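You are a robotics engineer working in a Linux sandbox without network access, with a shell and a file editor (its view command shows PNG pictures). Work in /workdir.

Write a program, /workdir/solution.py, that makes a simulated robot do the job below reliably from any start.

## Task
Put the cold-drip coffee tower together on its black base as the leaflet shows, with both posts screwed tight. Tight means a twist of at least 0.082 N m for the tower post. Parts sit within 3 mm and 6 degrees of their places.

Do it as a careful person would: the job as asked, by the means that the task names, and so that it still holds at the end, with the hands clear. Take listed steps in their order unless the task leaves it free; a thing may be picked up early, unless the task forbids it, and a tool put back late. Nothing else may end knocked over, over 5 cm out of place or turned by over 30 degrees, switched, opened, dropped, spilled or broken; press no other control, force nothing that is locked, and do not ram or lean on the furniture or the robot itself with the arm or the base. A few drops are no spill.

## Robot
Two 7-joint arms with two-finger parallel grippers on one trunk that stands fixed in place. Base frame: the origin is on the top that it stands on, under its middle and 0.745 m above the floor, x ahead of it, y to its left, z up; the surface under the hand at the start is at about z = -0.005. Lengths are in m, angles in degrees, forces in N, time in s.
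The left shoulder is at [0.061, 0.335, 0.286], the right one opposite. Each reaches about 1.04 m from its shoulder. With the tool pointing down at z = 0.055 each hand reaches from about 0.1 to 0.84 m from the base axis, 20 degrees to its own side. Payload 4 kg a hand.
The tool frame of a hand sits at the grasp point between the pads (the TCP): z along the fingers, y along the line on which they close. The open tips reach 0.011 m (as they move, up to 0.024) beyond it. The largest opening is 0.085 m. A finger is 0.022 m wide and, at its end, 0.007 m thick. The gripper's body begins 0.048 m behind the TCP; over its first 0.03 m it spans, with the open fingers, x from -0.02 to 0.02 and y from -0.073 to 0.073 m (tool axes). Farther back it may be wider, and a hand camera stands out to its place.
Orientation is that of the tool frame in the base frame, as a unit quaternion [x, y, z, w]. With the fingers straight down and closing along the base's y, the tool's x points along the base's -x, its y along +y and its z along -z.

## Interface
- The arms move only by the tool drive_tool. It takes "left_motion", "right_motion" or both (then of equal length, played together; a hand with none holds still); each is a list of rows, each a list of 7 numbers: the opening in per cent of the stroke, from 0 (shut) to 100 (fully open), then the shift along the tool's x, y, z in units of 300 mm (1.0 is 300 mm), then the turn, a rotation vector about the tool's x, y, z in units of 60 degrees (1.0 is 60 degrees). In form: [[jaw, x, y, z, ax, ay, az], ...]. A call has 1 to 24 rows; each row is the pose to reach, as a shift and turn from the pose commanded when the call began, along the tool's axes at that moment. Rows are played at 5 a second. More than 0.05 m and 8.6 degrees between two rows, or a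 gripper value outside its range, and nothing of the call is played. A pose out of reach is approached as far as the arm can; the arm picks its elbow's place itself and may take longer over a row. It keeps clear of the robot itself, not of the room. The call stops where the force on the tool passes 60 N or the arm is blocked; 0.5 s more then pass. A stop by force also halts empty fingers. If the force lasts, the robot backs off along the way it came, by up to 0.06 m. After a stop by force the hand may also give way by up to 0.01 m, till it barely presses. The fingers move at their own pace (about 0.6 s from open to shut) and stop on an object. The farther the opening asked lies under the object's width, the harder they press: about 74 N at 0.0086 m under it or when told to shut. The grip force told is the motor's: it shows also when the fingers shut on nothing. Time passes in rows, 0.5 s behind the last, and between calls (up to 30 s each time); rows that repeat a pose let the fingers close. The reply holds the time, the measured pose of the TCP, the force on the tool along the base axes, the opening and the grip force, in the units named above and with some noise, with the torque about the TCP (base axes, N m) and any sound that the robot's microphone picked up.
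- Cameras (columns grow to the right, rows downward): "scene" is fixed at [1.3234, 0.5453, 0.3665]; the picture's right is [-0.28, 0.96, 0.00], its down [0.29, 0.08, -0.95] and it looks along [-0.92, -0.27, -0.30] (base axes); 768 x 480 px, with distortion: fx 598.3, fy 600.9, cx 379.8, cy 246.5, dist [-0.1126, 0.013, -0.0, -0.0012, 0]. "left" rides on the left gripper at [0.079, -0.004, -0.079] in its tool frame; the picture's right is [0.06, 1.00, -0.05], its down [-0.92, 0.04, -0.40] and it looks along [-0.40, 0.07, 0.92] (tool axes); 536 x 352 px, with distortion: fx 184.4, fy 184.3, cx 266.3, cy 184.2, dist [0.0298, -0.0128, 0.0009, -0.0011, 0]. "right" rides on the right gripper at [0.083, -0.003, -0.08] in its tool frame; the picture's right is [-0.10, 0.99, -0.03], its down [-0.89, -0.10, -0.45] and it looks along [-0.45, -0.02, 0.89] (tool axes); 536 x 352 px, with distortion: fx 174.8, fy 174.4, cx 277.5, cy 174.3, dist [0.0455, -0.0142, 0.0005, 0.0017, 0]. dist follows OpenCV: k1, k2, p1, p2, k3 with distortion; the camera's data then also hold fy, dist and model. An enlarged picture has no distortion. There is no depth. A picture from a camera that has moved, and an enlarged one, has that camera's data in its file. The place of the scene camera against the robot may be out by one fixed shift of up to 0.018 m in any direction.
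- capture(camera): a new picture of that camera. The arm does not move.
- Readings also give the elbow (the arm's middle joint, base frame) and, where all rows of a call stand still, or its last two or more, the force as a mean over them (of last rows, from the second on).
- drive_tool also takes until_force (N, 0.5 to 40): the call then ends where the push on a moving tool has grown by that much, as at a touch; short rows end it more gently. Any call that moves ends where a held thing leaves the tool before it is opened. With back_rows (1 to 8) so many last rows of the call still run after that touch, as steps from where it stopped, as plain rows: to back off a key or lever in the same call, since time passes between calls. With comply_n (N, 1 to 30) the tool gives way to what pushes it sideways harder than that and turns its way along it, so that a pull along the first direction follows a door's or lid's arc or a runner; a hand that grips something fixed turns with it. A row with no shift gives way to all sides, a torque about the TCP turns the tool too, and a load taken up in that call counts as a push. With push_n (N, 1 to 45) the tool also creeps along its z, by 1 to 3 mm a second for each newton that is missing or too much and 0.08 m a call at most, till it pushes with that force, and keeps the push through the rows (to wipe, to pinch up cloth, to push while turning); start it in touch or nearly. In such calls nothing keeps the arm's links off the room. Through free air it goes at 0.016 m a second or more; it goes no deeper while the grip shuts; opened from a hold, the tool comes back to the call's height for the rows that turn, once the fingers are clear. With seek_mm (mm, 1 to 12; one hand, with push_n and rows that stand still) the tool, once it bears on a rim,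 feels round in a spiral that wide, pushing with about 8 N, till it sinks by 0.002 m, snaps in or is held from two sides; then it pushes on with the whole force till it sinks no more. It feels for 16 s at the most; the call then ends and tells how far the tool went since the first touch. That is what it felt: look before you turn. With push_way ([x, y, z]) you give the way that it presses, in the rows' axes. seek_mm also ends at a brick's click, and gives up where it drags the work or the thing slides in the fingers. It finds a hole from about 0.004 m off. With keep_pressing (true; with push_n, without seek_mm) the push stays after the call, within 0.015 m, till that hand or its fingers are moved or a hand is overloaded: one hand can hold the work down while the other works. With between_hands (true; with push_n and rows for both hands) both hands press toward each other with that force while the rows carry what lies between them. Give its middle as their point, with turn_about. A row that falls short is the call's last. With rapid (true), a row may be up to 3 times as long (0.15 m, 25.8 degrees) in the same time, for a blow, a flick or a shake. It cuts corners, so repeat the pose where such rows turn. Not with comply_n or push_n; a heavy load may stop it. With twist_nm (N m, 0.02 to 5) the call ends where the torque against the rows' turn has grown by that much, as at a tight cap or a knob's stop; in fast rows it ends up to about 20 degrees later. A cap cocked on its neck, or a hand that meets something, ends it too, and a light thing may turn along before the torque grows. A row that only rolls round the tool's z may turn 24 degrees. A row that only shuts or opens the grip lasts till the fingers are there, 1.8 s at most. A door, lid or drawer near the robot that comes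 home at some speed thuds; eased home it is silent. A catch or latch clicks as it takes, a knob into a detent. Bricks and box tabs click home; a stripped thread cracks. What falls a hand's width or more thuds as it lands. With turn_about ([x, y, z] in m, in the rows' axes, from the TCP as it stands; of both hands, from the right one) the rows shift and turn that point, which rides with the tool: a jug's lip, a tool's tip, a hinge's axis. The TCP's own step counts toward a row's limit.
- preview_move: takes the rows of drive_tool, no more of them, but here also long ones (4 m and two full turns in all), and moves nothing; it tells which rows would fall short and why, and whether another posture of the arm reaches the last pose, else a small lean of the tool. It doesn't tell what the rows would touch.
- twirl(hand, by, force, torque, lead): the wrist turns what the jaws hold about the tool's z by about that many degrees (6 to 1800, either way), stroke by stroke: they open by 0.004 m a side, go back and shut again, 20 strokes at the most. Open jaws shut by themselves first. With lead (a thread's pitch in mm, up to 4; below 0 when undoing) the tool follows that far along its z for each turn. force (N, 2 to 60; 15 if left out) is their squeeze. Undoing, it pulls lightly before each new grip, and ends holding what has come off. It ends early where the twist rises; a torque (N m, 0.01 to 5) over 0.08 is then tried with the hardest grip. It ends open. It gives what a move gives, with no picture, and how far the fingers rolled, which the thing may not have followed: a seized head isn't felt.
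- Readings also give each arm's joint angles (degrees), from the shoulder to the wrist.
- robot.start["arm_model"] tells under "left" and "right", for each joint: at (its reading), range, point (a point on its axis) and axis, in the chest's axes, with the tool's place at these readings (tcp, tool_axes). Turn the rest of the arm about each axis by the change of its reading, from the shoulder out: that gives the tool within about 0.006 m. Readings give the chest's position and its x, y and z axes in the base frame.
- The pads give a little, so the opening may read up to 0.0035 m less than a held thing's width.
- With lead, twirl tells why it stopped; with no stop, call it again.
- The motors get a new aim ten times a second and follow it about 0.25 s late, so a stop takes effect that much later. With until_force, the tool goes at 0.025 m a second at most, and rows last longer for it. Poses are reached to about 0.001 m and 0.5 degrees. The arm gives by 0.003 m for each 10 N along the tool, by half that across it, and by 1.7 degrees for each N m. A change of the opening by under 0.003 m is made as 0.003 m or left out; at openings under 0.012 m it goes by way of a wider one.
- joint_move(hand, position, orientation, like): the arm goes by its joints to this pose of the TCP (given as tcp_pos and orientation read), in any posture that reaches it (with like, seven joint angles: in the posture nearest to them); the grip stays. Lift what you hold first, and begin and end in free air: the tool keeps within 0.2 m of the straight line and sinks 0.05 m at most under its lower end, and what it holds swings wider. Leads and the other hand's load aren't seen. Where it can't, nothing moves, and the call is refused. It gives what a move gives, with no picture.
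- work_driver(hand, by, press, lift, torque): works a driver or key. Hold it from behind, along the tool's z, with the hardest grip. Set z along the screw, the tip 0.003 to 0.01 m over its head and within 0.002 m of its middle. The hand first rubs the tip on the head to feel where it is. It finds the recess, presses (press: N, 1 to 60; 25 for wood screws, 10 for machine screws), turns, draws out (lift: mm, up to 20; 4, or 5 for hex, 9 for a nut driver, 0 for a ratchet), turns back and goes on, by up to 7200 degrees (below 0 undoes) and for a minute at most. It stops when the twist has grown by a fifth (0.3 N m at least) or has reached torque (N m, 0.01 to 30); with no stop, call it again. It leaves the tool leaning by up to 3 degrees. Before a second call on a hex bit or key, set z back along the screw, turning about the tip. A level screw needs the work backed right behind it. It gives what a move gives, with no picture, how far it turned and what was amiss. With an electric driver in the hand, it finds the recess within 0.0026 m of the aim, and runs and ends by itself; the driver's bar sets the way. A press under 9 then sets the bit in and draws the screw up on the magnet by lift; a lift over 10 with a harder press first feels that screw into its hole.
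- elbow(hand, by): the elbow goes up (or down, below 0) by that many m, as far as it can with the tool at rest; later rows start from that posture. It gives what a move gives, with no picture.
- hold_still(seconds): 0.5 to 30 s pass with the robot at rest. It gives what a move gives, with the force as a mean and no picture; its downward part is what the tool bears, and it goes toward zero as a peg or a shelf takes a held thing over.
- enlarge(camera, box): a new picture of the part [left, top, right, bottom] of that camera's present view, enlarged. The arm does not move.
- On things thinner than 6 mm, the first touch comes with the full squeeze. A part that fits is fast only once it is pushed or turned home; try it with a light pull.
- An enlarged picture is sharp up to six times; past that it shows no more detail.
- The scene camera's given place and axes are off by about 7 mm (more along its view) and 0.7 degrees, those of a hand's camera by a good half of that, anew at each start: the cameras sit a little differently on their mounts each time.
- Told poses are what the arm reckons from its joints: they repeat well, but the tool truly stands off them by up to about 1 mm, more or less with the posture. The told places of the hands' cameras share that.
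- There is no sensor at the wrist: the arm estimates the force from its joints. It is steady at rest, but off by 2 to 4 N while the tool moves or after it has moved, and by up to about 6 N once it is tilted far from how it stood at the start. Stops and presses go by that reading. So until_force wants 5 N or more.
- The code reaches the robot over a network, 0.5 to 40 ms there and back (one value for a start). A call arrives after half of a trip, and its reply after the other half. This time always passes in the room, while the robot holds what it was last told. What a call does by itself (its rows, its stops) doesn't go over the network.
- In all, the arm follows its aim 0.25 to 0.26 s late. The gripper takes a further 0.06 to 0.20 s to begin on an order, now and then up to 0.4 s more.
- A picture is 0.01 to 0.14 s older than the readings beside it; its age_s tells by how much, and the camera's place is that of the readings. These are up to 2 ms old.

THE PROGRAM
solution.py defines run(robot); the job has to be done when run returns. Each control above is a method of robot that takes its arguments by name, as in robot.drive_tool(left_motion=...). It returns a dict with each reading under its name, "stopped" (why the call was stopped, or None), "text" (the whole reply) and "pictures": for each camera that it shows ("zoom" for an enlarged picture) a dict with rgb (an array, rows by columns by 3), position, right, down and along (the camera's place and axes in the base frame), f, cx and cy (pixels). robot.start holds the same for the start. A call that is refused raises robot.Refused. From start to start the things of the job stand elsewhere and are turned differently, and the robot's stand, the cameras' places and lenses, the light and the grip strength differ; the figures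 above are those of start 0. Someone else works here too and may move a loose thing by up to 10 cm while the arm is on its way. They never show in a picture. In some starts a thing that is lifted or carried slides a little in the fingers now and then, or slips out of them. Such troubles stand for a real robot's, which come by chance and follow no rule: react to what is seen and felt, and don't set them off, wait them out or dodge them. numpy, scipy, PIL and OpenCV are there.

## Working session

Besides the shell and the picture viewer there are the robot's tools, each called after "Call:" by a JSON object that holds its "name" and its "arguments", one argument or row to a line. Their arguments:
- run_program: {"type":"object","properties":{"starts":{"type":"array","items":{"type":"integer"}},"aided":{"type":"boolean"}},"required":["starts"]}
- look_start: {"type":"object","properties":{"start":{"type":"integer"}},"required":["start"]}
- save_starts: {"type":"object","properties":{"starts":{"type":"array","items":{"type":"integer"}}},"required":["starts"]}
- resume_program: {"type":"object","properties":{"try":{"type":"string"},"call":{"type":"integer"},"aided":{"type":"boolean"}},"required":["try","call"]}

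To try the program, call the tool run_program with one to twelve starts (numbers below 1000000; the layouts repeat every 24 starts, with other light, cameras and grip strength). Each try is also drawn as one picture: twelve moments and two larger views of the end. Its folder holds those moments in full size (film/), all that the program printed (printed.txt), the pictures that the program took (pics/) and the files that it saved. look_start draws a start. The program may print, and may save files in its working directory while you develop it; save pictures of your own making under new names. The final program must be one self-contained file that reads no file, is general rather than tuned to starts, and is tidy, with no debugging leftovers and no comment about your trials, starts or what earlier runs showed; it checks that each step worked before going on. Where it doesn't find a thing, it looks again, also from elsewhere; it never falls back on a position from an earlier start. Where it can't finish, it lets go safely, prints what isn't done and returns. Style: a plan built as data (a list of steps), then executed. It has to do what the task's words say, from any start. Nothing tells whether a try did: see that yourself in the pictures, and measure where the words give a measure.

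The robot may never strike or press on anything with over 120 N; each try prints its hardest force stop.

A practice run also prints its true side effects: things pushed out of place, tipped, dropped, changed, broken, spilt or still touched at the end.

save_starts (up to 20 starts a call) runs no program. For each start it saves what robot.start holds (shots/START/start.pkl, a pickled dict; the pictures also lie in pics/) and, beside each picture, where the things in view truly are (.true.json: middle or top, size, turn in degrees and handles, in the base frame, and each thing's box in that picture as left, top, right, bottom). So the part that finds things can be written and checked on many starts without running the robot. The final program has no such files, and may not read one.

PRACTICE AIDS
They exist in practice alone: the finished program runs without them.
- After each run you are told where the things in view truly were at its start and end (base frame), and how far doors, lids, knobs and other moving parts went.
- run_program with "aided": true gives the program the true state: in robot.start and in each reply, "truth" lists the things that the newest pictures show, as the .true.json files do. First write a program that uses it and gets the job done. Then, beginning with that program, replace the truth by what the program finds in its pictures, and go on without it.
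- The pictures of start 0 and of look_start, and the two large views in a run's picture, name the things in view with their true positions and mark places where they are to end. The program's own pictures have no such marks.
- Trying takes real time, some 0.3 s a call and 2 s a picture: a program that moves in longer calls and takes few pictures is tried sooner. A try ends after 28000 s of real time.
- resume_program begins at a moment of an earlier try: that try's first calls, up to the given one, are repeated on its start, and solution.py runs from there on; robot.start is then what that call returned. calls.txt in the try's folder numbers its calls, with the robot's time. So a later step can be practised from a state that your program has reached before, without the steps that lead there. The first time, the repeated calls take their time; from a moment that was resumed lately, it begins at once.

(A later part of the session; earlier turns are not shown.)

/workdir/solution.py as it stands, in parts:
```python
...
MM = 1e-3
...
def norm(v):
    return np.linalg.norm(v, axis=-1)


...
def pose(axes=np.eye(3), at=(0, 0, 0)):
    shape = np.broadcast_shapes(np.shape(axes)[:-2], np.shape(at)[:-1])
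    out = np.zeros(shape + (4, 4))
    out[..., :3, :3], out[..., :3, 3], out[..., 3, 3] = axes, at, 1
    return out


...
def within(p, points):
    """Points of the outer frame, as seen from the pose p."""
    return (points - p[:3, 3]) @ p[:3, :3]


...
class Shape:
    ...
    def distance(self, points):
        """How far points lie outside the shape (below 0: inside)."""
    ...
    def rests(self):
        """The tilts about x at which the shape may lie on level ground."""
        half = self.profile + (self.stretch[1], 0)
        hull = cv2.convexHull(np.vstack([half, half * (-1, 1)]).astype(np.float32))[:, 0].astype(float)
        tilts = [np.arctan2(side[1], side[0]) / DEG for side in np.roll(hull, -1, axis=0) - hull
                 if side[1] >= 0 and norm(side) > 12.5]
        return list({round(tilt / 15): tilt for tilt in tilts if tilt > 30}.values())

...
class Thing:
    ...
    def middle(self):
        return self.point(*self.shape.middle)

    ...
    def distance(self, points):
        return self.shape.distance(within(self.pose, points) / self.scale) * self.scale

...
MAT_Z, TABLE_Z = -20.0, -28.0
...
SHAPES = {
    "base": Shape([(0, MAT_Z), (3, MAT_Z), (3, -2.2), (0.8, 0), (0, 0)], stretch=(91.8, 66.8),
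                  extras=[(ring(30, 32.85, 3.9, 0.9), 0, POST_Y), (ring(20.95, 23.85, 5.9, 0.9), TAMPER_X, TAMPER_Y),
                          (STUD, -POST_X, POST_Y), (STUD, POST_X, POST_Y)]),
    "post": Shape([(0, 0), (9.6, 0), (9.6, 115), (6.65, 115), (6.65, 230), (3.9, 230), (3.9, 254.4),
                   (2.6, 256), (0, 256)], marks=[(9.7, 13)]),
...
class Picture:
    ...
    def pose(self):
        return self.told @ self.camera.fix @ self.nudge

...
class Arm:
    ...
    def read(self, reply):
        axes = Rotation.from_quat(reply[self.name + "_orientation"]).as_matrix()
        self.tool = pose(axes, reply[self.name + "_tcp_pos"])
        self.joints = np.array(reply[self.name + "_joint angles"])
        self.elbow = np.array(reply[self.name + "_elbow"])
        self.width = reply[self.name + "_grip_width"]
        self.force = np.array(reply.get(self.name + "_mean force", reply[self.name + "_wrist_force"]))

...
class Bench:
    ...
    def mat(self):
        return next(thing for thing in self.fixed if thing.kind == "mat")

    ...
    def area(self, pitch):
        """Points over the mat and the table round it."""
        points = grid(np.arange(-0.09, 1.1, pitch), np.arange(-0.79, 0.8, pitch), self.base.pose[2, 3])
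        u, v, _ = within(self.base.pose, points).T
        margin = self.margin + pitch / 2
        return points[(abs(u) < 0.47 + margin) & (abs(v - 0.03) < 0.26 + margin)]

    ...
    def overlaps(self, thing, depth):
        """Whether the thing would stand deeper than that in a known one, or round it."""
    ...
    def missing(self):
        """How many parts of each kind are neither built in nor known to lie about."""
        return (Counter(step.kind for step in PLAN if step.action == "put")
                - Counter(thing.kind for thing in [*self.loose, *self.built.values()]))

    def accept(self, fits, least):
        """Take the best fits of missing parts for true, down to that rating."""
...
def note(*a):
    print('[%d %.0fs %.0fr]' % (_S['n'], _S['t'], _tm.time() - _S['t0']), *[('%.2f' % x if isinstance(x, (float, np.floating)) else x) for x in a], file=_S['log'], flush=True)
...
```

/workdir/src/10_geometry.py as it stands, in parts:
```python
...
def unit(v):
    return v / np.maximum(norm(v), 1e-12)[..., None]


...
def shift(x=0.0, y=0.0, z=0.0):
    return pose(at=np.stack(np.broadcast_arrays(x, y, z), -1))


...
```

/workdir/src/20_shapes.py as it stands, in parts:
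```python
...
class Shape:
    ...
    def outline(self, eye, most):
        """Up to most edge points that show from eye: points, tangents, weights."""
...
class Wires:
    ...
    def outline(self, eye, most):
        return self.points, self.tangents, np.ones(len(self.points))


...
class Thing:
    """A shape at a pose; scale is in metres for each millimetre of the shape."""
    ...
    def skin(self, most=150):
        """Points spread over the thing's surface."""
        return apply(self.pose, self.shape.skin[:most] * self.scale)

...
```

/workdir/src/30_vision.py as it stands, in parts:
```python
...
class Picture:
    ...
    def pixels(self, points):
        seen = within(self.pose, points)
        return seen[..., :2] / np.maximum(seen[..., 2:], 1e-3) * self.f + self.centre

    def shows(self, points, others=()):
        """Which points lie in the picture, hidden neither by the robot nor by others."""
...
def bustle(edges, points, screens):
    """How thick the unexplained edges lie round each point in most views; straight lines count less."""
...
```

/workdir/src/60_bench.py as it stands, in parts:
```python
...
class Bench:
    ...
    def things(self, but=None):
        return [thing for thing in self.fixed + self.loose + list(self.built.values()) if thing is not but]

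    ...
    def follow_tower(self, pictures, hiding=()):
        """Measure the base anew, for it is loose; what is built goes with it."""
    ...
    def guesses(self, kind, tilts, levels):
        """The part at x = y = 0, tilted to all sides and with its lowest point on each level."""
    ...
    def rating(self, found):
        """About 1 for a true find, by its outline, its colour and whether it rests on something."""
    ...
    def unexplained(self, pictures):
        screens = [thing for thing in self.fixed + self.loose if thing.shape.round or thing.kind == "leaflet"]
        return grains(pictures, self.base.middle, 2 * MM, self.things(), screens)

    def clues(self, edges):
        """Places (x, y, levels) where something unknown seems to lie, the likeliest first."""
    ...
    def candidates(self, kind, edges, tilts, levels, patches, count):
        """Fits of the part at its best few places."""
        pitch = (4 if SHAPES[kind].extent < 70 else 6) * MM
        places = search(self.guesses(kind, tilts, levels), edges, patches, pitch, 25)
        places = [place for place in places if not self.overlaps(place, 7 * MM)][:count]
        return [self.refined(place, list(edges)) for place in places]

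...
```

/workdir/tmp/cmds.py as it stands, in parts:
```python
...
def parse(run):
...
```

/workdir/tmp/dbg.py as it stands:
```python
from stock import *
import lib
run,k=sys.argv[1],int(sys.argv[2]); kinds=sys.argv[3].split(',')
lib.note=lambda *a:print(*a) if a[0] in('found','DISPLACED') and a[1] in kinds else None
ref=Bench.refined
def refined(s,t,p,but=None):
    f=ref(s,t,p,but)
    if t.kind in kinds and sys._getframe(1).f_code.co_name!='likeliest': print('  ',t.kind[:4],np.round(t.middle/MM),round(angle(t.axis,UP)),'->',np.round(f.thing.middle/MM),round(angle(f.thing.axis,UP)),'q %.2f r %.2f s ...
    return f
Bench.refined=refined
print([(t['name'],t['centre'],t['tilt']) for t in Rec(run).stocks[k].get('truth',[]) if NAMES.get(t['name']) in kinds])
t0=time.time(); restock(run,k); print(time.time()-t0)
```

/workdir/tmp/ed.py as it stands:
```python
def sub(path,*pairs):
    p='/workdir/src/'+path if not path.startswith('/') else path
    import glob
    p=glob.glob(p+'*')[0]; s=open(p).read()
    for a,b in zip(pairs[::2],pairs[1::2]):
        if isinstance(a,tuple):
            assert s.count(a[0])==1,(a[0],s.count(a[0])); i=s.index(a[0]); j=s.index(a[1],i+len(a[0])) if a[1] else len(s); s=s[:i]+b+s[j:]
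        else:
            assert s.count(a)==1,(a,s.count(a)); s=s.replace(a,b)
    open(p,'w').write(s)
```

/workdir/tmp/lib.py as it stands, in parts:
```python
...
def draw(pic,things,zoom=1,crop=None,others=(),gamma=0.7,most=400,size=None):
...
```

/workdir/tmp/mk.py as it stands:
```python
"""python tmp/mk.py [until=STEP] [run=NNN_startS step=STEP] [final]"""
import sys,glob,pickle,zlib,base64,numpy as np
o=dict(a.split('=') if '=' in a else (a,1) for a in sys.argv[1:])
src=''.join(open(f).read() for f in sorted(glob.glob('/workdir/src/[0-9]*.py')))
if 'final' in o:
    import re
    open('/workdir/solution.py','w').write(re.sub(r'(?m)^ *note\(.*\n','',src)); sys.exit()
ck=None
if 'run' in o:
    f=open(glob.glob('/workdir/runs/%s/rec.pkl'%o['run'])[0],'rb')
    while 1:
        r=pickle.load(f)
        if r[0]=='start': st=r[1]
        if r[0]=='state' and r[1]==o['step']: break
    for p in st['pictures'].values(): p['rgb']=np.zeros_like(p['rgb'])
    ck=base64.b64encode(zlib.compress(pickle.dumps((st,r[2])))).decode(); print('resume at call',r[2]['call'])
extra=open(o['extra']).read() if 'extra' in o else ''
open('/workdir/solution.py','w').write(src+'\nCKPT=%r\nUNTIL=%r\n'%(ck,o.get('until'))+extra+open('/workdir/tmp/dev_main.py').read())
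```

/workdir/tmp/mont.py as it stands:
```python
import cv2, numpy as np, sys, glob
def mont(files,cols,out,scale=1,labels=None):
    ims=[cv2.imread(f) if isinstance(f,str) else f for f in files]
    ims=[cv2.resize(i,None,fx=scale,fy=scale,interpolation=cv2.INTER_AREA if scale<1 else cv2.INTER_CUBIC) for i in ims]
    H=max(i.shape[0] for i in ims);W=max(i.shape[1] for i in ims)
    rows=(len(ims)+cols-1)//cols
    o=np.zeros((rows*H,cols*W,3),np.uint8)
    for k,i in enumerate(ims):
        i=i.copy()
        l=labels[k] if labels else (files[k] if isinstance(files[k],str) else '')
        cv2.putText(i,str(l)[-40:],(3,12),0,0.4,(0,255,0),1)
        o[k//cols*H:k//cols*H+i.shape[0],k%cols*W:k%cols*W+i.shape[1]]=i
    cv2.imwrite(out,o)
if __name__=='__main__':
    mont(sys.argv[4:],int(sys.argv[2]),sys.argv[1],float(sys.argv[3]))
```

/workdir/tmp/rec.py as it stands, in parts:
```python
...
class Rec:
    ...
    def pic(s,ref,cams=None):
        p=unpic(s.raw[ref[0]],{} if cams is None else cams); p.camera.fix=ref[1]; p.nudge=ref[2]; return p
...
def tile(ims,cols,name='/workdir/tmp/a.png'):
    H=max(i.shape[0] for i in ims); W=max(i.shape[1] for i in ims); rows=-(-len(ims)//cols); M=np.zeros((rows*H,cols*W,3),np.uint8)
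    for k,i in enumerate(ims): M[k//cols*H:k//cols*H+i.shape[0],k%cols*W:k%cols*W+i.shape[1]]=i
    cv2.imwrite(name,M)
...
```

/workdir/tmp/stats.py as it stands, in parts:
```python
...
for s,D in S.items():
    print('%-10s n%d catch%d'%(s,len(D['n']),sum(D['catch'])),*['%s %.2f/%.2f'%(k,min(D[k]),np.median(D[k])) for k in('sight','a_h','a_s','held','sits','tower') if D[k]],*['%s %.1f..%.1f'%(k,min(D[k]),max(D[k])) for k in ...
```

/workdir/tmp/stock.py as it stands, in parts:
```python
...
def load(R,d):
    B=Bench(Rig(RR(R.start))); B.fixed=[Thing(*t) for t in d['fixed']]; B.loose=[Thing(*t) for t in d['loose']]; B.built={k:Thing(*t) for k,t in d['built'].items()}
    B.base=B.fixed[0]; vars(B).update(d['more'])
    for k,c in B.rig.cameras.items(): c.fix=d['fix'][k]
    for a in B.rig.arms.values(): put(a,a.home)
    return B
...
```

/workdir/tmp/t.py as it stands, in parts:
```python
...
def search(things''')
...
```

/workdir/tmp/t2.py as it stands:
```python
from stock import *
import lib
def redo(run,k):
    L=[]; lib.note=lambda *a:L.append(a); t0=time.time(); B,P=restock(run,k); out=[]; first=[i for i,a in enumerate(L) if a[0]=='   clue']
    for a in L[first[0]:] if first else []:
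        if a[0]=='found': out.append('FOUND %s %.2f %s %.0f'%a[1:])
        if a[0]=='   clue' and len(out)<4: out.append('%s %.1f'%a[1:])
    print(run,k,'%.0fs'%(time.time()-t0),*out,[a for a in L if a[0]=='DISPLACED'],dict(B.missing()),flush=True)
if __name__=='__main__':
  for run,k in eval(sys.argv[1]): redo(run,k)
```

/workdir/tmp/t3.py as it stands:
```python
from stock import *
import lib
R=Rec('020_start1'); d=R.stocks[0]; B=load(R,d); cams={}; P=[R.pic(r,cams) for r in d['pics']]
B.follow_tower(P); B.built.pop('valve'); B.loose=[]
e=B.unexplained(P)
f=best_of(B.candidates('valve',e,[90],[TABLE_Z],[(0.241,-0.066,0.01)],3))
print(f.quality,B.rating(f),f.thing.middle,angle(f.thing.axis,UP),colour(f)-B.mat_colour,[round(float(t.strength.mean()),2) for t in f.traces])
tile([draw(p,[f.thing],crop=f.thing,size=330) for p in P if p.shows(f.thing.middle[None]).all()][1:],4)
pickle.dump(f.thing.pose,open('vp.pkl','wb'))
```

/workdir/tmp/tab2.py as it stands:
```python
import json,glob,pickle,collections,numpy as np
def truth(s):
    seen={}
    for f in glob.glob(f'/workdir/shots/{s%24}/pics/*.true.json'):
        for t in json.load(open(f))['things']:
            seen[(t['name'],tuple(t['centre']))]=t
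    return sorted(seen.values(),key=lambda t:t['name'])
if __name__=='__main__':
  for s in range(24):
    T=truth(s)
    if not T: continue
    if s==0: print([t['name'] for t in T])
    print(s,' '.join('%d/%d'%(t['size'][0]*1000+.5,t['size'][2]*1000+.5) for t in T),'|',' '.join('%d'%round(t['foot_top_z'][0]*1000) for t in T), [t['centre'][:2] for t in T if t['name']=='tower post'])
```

View /workdir/tmp/a.png

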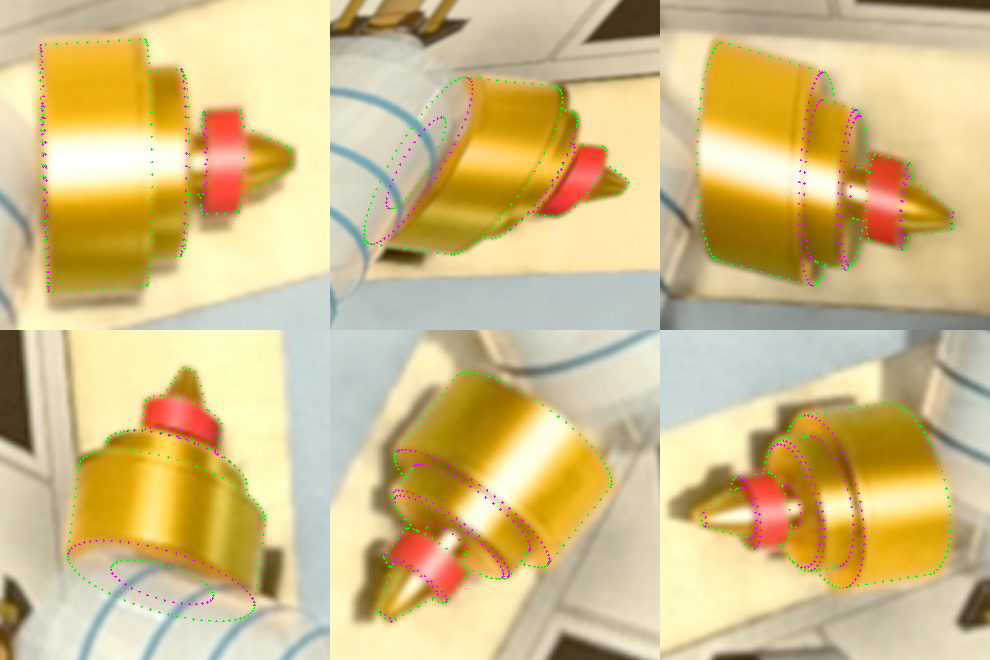

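```bash
cd /workdir/tmp && python - <<'E'
from ed import sub
sub('60_bench',('''    def clues(self, edges):''','''    def candidates('''),'''    def clues(self, edges):
        """Places (x, y) where something unknown seems to lie, the likeliest first."""
        points = self.area(0.01, np.inf)
        thick = bustle(edges, points, [thing for thing in self.built.values() if thing.middle[2] > self.floor + 0.06])
        thick = (thick - 0.8 * self.clutter) / (1 + (self.mat.distance(points) / 0.2) ** 2)
        while thick.max() > 0:
            point = points[thick.argmax()]
            note("   clue", np.round(point[:2] / MM), 100 * thick.max())
            thick[norm(points - point) < 45 * MM] = 0
            yield point[:2]

    def near_misses(self, fits):
        """Places (x, y) of the best fits of missing parts that have not been good enough."""
        fits = [found for found in fits if found.thing.kind in self.missing() and found.quality > 0.55
                and not self.overlaps(found.thing, 6 * MM)]
        return [found.thing.middle[:2] for found in sorted(fits, key=self.rating)[-1:]]

''',
('''        seats = [(*hint.middle[:2]''','''        self.accept(fits, 0.58)'''),'''        seats = [(hint.middle[:2], within(self.base.pose, hint.pose[:3, 3])[2] / hint.scale + np.arange(0, 45, 7))
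                 for hint in hints]
        for count, any_tilt in ((4, False), (4, False), (5, True), (16, False)):
            if not self.missing():
                return
            edges = self.unexplained(pictures)
            places = [*self.near_misses(fits), *itertools.islice(self.clues(edges), count)]
            for place, levels in [(place, [TABLE_Z, MAT_Z, MAT_Z + 10, 0]) for place in places] + seats:
                for kind in self.missing():
                    shape = SHAPES[kind]
                    tilts = range(0, 181, 12) if any_tilt else {0, 12, 90, *shape.rests()}
                    fits += self.candidates(kind, edges, tilts, levels, [(*place, 0.02 + 0.4 * MM * shape.extent)], 5)
                self.accept(fits, 0.75)
''')
E
timeout 400 python study.py 17 & timeout 400 python t2.py "[('020_start1',0),('018_start1',1)]"; wait; cp -r ../src src_021; cd /workdir && python tmp/mk.py extra=tmp/drops.py && python -c "import ast;ast.parse(open('solution.py').read())"
```

```text
17 3+99s scale 1.0011 ['lid off 3.9 tilt 0/0', 'funnel off 30.6 tilt 20/20'] ['knob 0.82']
020_start1 0 293s [260. -80.] 21.6 [70. 20.] 14.7 [350.  10.] 14.1 [ 450. -100.] 12.2 FOUND flask 0.90 [ 287. -104.   30.] 77 [('DISPLACED', 'valve', np.float64(0.259627093736181), np.float64(5.727161955148122))] {'valve': 1}
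018_start1 1 12s [90. 30.] 15.5 [120. 360.] 14.0 [90. 80.] 14.0 [ 920. -130.] 10.0 FOUND flask 0.91 [78. 59. 25.] 90 [] {}
```

```bash
cd /workdir/tmp && timeout 550 python dbg.py 020_start1 0 valve | awk '{for(i=1;i<=NF;i++) if($i=="r" && $(i+1)>0.5) print}' | sort | uniq -c | head
```

```text
(no output)
```

```bash
cd /workdir/tmp && timeout 100 python -u dbg.py 020_start1 0 valve | head -32; grep -n -A2 '"valve": Shape' ../src/25_kit.py; python t3.py
```

```text
[('drip valve', [0.241, -0.066, 0.017], 90)]
DISPLACED valve 0.259627093736181 5.727161955148122
   valv [407. -34. 259.] 0 -> [410. -30. 261.] 2 q 0.26 r -0.15 seen 5.7 OV
   valv [126. -46.  23.] 0 -> [128. -51.  19.] 5 q 0.43 r 0.09 seen 5.0 
   valv [230. -90.  31.] 0 -> [232. -88.  33.] 2 q 0.40 r 0.05 seen 8.0 
   valv [218. 246.  23.] 0 -> [214. 247.  15.] 6 q 0.51 r -0.04 seen 5.2 OV
   valv [238. -86.  23.] 0 -> [237. -87.  24.] 5 q 0.39 r 0.06 seen 8.4 
   valv [106. 298.  23.] 0 -> [107. 299.  22.] 5 q 0.33 r 0.24 seen 4.1 
   valv [126. -46.  23.] 0 -> [128. -51.  19.] 5 q 0.43 r 0.09 seen 5.0 
   valv [230. -90.  31.] 0 -> [232. -88.  33.] 2 q 0.40 r 0.05 seen 8.0 
   valv [218. 246.  23.] 0 -> [214. 247.  15.] 6 q 0.51 r -0.04 seen 5.2 OV
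   valv [238. -86.  23.] 0 -> [237. -87.  24.] 5 q 0.39 r 0.06 seen 8.4 
   valv [106. 298.  23.] 0 -> [107. 299.  22.] 5 q 0.33 r 0.24 seen 4.1 
   valv [237. -87.  22.] 12 -> [237. -89.  25.] 11 q 0.41 r 0.07 seen 8.4 
   valv [ 261. -111.   46.] 90 -> [ 260. -109.   48.] 89 q 0.46 r 0.15 seen 8.7 
   valv [ 273. -107.   46.] 90 -> [ 275. -107.   40.] 87 q 0.53 r 0.01 seen 8.7 
   valv [229. -87.  36.] 90 -> [227. -86.  35.] 89 q 0.37 r 0.19 seen 8.2 
   valv [ 289. -107.   46.] 90 -> [ 286. -103.   45.] 94 q 0.52 r -0.07 seen 8.5 
   valv [63.  9. 50.] 12 -> [63.  5. 49.] 10 q 0.42 r -0.06 seen 2.9 
   valv [67.  5. 31.] 0 -> [61.  8. 31.] 1 q 0.39 r 0.11 seen 3.0 
   valv [51. 25. 21.] 58 -> [49. 25. 24.] 55 q 0.39 r 0.06 seen 2.2 OV
   valv [59. 21. 41.] 58 -> [60. 22. 41.] 56 q 0.38 r -0.07 seen 2.8 
   valv [351. -13.  18.] 90 -> [354.  -9.  20.] 92 q 0.59 r 0.34 seen 2.7 OV
   valv [359. -21.  26.] 90 -> [365. -18.  27.] 94 q 0.50 r 0.43 seen 3.2 OV
   valv [339.  -5.  26.] 90 -> [340.  -0.  29.] 97 q 0.39 r 0.34 seen 4.4 OV
   valv [351. -13.  36.] 90 -> [360. -16.  30.] 88 q 0.50 r 0.44 seen 3.8 OV
   valv [335.  -5.  46.] 90 -> [335.  -1.  48.] 90 q 0.28 r 0.22 seen 5.9 
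   valv [431. -87.  18.] 90 -> [433. -85.  13.] 93 q 0.73 r 0.27 seen 1.5 OV
   valv [443. -95.  26.] 90 -> [442. -94.  25.] 87 q 0.35 r 0.31 seen 2.9 OV
   valv [431. -87.  18.] 90 -> [431. -85.  19.] 82 q 0.53 r 0.27 seen 1.3 OV
   valv [443. -95.  46.] 90 -> [442. -95.  46.] 89 q 0.32 r 0.27 seen 4.5 OV
   valv [431. -91.  36.] 90 -> [436. -87.  34.] 94 q 0.44 r 0.39 seen 3.4 OV
21:    "valve": Shape([(0, 0), (2, 0), (6, 10.3), (8.9, 10.3), (8.9, 17.8), (5.2, 17.8), (5.2, 21.5), (15.9, 21.8),
22-                    (15.9, 29.5), (20.8, 29.5), (20.8, 50), (11.3, 50), (11.1, 33.5), (0, 33.5)]),
23-    "knob": Shape([(0, 0), (10.9, 0), (10.9, 17.7), (10, 22.5), (5.9, 27), (0, 27)]),
  tower 0.60 4.42 [ 5.29 -5.92  0.   -0.    0.    0.58]
0.7789353304313409 0.6798021394533789 [ 0.24 -0.07  0.02] 88.92312461216024 [ 0.59  0.05 -1.43] [0.45, 0.54, 0.53, 0.48, 0.55, 0.44, 0.52, 0.56, 0.57]Traceback (most recent call last):
  File "/workdir/tmp/dbg.py", line 12, in <module>
    t0=time.time(); restock(run,k); print(time.time()-t0)
                    ~~~~~~~^^^^^^^
  File "/workdir/tmp/stock.py", line 15, in restock
    B.take_stock(P,[Thing(*h) for h in d['hints']]); return B,P
    ~~~~~~~~~~~~^^^^^^^^^^^^^^^^^^^^^^^^^^^^^^^^^^^
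  File "/workdir/src/60_bench.py", line 204, in take_stock
    self.locate(pictures, hints, known + [self.refined(hint, pictures) for hint in hints])
    ~~~~~~~~~~~^^^^^^^^^^^^^^^^^^^^^^^^^^^^^^^^^^^^^^^^^^^^^^^^^^^^^^^^^^^^^^^^^^^^^^^^^^^
  File "/workdir/src/60_bench.py", line 398, in locate
    fits += self.candidates(kind, edges, tilts, levels, [(*place, 0.02 + 0.4 * MM * shape.extent)], 5)
            ~~~~~~~~~~~~~~~^^^^^^^^^^^^^^^^^^^^^^^^^^^^^^^^^^^^^^^^^^^^^^^^^^^^^^^^^^^^^^^^^^^^^^^^^^^
  File "/workdir/src/60_bench.py", line 376, in candidates
    return [self.refined(place, list(edges)) for place in places]
            ~~~~~~~~~~~~^^^^^^^^^^^^^^^^^^^^
  File "/workdir/tmp/dbg.py", line 8, in refined
    if t.kind in kinds and sys._getframe(1).f_code.co_name!='likeliest': print('  ',t.kind[:4],np.round(t.middle/MM),round(angle(t.axis,UP)),'->',np.round(f.thing.middle/MM),round(angle(f.thing.axis,UP)),'q %.2f r %.2f seen %.1f'%(f.quality,s.rating(f),f.seen),'OV' if s.overlaps(f.thing,3*MM) else '')
                                                                         ~~~~~^^^^^^^^^^^^^^^^^^^^^^^^^^^^^^^^^^^^^^^^^^^^^^^^^^^^^^^^^^^^^^^^^^^^^^^^^^^^^^^^^^^^^^^^^^^^^^^^^^^^^^^^^^^^^^^^^^^^^^^^^^^^^^^^^^^^^^^^^^^^^^^^^^^^^^^^^^^^^^^^^^^^^^^^^^^^^^^^^^^^^^^^^^^^^^^^^^^^^^^^^^^^^^^^^^^^^^^^^^^^^^^^
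BrokenPipeError: [Errno 32] Broken pipe
```

```bash
cd /workdir/tmp && cat > t6.py <<'E'
from stock import *
import lib
R=Rec('020_start1'); d=R.stocks[0]; B=load(R,d); cams={}; P=[R.pic(r,cams) for r in d['pics']]
B.follow_tower(P); B.built.pop('valve'); print([t.kind for t in B.loose], list(B.built))
e=B.unexplained(P); t0=time.time()
B.accept(B.candidates('flask',e,[72,84],[TABLE_Z,MAT_Z],[(0.287,-0.104,0.01)],3),0.75); print(time.time()-t0)
e=B.unexplained(P); print(time.time()-t0)
for p in itertools.islice(B.clues(e),8):
  if norm(p-(0.241,-0.066))<0.06:
    for f in B.candidates('valve',e,{0,12,90,*SHAPES['valve'].rests()},[TABLE_Z, MAT_Z, MAT_Z + 10, 0],[(*p,0.033)],5): print(f.thing.middle/MM,f.quality,B.rating(f),B.overlaps(f.thing,3*MM),B.overlaps(f.thing,7*MM))
print(time.time()-t0)
th=Thing('valve',pickle.load(open('vp.pkl','rb')),B.base.scale); print(B.overlaps(th,7*MM),[(o.kind,o.distance(th.skin()).min(),norm(o.middle-th.middle)) for o in B.things() if norm(o.middle-th.middle)<o.extent+th.extent])
E
python t6.py
```

```text
  tower 0.60 4.42 [ 5.29 -5.92  0.   -0.    0.    0.58]
['lid'] ['first post', 'second post', 'cork pad', 'tamper', 'carafe', 'funnel', 'dark shelf', 'cup', 'basket', 'spreader', 'pale shelf', 'first knob', 'second knob']
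   alike [0.66 0.65 0.88 0.72 0.54 0.44 0.65 0.5  0.43 0.07]
found flask 0.88 [ 287. -104.   30.] 77.05
2.7579169273376465
3.983323335647583
   clue [250. -70.] 16.25
[236.91 -88.05  34.63] 0.37052473718388657 0.19851300765718083 True False
[238.35 -88.6   27.89] 0.40327442866054275 0.06175124056695253 False False
[225.42 -95.49  25.02] 0.3594529303733591 0.17410427929506517 False False
[247.66 -88.55  18.04] 0.4581374620415708 0.3127173593236394 True False
[239.84 -85.67  27.43] 0.37285461775427325 0.03936671418436739 False False
   clue [70. 20.] 14.68
   clue [350.  10.] 14.09
   clue [ 450. -100.] 12.23
   clue [ 30. 280.] 12.00
   clue [100. -50.] 11.87
   clue [120. 350.] 11.37
   clue [860. -70.] 9.69
7.185053586959839
False [('mat', np.float64(0.00680546134897527), np.float64(0.21188029478203652)), ('leaflet', np.float64(0.0007494621127520343), np.float64(0.177781461786295)), ('flask', np.float64(-0.0010006949387721736), np.float64(0.060907737683697075))]
```

```bash
cd /workdir/tmp && cat >> t6.py <<'E'
p=(0.25,-0.07)
G=B.guesses('valve',{0,12,90,*SHAPES['valve'].rests()},[TABLE_Z, MAT_Z, MAT_Z + 10, 0]); print(len(G),SHAPES['valve'].rests())
def merit(thing,n=48):
    tot,seen,L=0,0.7,[]
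    for picture in e:
        points, tangents, weight = thing.outline(picture.eye, n)
        along = unit(picture.pixels(points + MM * tangents) - picture.pixels(points))
        wanted = -(along[:, 0] - 1j * along[:, 1]) ** 2 * weight / weight.sum()
        u=np.clip(picture.pixels(points)+0.5,0,picture.size-1).astype(int); v=e[picture][u[:,1],u[:,0]]
        tot+=(v@wanted).real; s=(v!=0)@weight/weight.sum(); seen+=s; L.append('%.2f/%.2f'%((v@wanted).real,s))
    return '%.3f'%(tot/seen),*L
for t in search(G,e,[(*p,0.033)],4*MM,12): print(np.round(t.middle/MM),np.round(t.axis,1),B.overlaps(t,7*MM),*merit(t))
print(th.middle/MM,th.axis,*merit(th)); print(*merit(th,300))
ims=[]
for q in P:
    if q.shows(th.middle[None]).all():
        q2=copy.copy(q); q2.rgb=np.repeat((np.abs(e[q])*400).clip(0,255).astype(np.uint8)[...,None],3,2); ims.append(draw(q2,[th],crop=Thing('base',shift(*th.middle),0.45*MM),size=260,most=48))
tile(ims,5)
E
python t6.py | tail -15
```

```text
220 [np.float64(180.0), np.float64(58.209710781735524), np.float64(90.0)]
[235. -93.  36.] [0.8 0.5 0. ] False 0.247 0.00/0.00 0.01/0.13 0.15/0.26 0.10/0.28 0.07/0.24 -0.01/0.23 0.10/0.25 0.12/0.25 0.08/0.21
[235. -89.  22.] [0.  0.2 1. ] False 0.190 0.00/0.00 0.05/0.10 0.15/0.38 0.06/0.23 0.09/0.34 -0.01/0.14 0.08/0.30 0.05/0.23 0.03/0.26
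[227. -93.  26.] [0.8 0.5 0. ] False 0.239 0.00/0.00 -0.00/0.16 0.15/0.30 0.10/0.29 0.16/0.28 0.01/0.16 0.10/0.24 0.10/0.29 0.04/0.31
[247. -89.  21.] [0.6 0.6 0.5] False 0.193 0.01/0.06 -0.00/0.36 0.11/0.46 0.16/0.40 0.08/0.43 0.06/0.24 0.14/0.38 0.10/0.38 0.08/0.41
[243. -85.  30.] [-0.2  0.1  1. ] False 0.167 0.00/0.00 0.08/0.22 0.12/0.44 0.04/0.32 0.08/0.44 0.01/0.17 0.07/0.32 0.06/0.23 0.03/0.22
[247. -85.  36.] [0.8 0.5 0. ] False 0.222 0.01/0.06 0.03/0.25 0.12/0.43 0.11/0.45 0.12/0.51 0.08/0.32 0.12/0.34 0.10/0.26 0.11/0.29
[255. -85.  46.] [0.5 0.9 0. ] False 0.198 0.00/0.05 -0.01/0.19 0.09/0.55 0.22/0.48 0.10/0.55 0.13/0.35 0.16/0.43 0.05/0.32 0.02/0.28
[219. -81.  18.] [0.8 0.5 0. ] False 0.202 0.01/0.10 -0.05/0.34 0.13/0.44 0.10/0.35 0.21/0.41 0.04/0.30 0.12/0.35 0.12/0.44 0.09/0.42
[239. -85.  13.] [0.7 0.4 0.5] False 0.215 0.02/0.11 0.02/0.35 0.14/0.46 0.16/0.40 0.16/0.53 0.04/0.24 0.15/0.38 0.10/0.45 0.09/0.47
[251. -77.  31.] [-0.  0. -1.] False 0.198 0.00/0.11 0.04/0.32 0.09/0.71 0.21/0.64 0.18/0.85 0.15/0.34 0.19/0.64 0.11/0.55 0.07/0.44
[251. -77.  23.] [ 0. -0.  1.] False 0.195 0.00/0.05 0.04/0.30 0.12/0.64 0.21/0.60 0.15/0.74 0.07/0.32 0.18/0.60 0.11/0.47 0.07/0.43
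[ 231. -101.   18.] [0.8 0.5 0. ] False 0.193 0.00/0.00 -0.02/0.15 0.06/0.22 0.02/0.17 0.14/0.20 -0.00/0.08 0.03/0.16 0.12/0.25 0.08/0.26
[241.18 -66.51  16.61] [ 0.58 -0.81  0.02] 0.195 0.03/0.24 0.08/0.60 0.22/0.76 0.23/0.54 0.14/0.87 0.21/0.39 0.15/0.52 0.04/0.71 0.08/0.70
0.206 0.02/0.23 0.08/0.64 0.19/0.79 0.25/0.55 0.15/0.84 0.19/0.37 0.17/0.53 0.07/0.72 0.13/0.71
```

View /workdir/tmp/a.png

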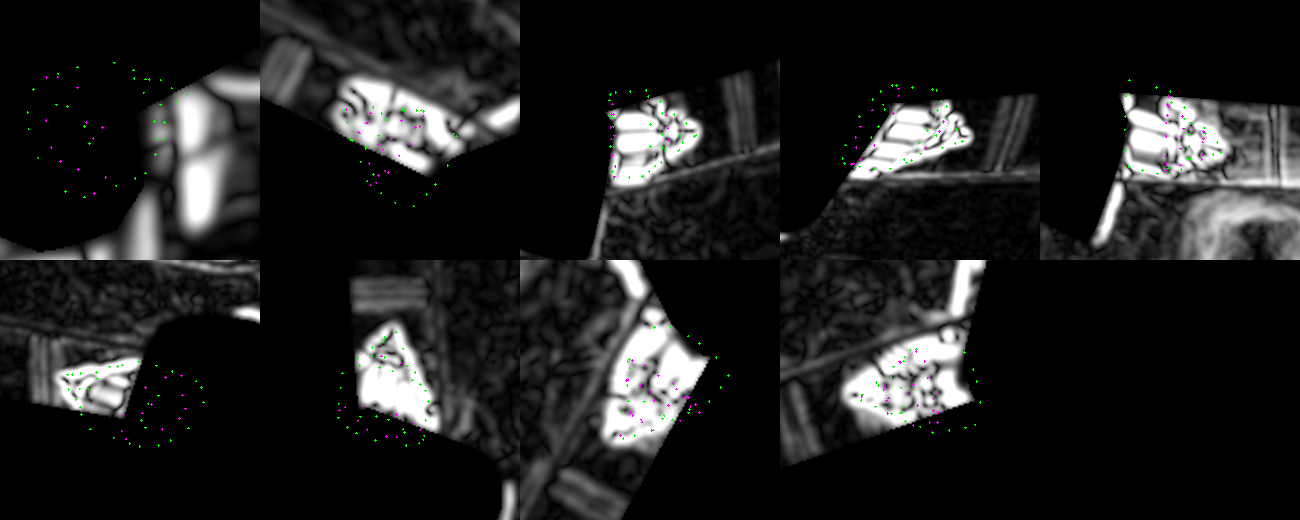

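```bash
cd /workdir/tmp && python - <<'E'
from ed import sub
sub('30_vision','np.full(len(slides), 0.7)','np.full(len(slides), 0.4 + 0.3 * len(views))')
sub('60_bench','''        for count, any_tilt in ((4, False), (4, False), (5, True), (16, False)):''','''        for count, depth, any_tilt in ((4, 5, False), (2, 16, False), (4, 8, True), (2, 25, False), (16, 4, False)):''',
'''                    fits += self.candidates(kind, edges, tilts, levels, [(*place, 0.02 + 0.4 * MM * shape.extent)], 5)
''','''                    patch = (*place, 0.02 + 0.4 * MM * shape.extent)
                    fits = fits + self.candidates(kind, edges, tilts, levels, [patch], depth)
''')
E
timeout 500 python study.py 17 20 22 & timeout 500 python t2.py "[('020_start1',0),('018_start1',1),('018_start1',3),('018_start20',1)]"; wait; cp ../src/* src_021; cd /workdir && python tmp/mk.py extra=tmp/drops.py && python -c "import ast;ast.parse(open('solution.py').read())"
```

```text
17 4+102s scale 1.0010 ['lid off 3.9 tilt 0/0', 'funnel off 30.6 tilt 20/20'] ['knob 0.82']
20 4+84s scale 1.0014 [] ['lid 0.77']
22 4+80s scale 1.0002 [] []
020_start1 0 433s [260. -80.] 21.6 [70. 20.] 14.7 [350.  10.] 14.1 [ 450. -100.] 12.2 FOUND flask 0.89 [ 287. -104.   30.] 77 FOUND valve 0.68 [241. -67.  17.] 89 [('DISPLACED', 'valve', np.float64(0.259627093736181), np.float64(5.727161955148122))] {}
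018_start1 1 11s [90. 30.] 15.5 [120. 360.] 14.0 [90. 80.] 14.0 [ 920. -130.] 10.0 FOUND flask 0.91 [78. 59. 25.] 90 [] {}
018_start1 3 13s [80. 30.] 14.7 [50. 70.] 13.3 [440. -90.] 12.1 [120. 360.] 12.0 FOUND flask 0.91 [78. 59. 25.] 90 [] {}
018_start20 1 10s [] {}
```

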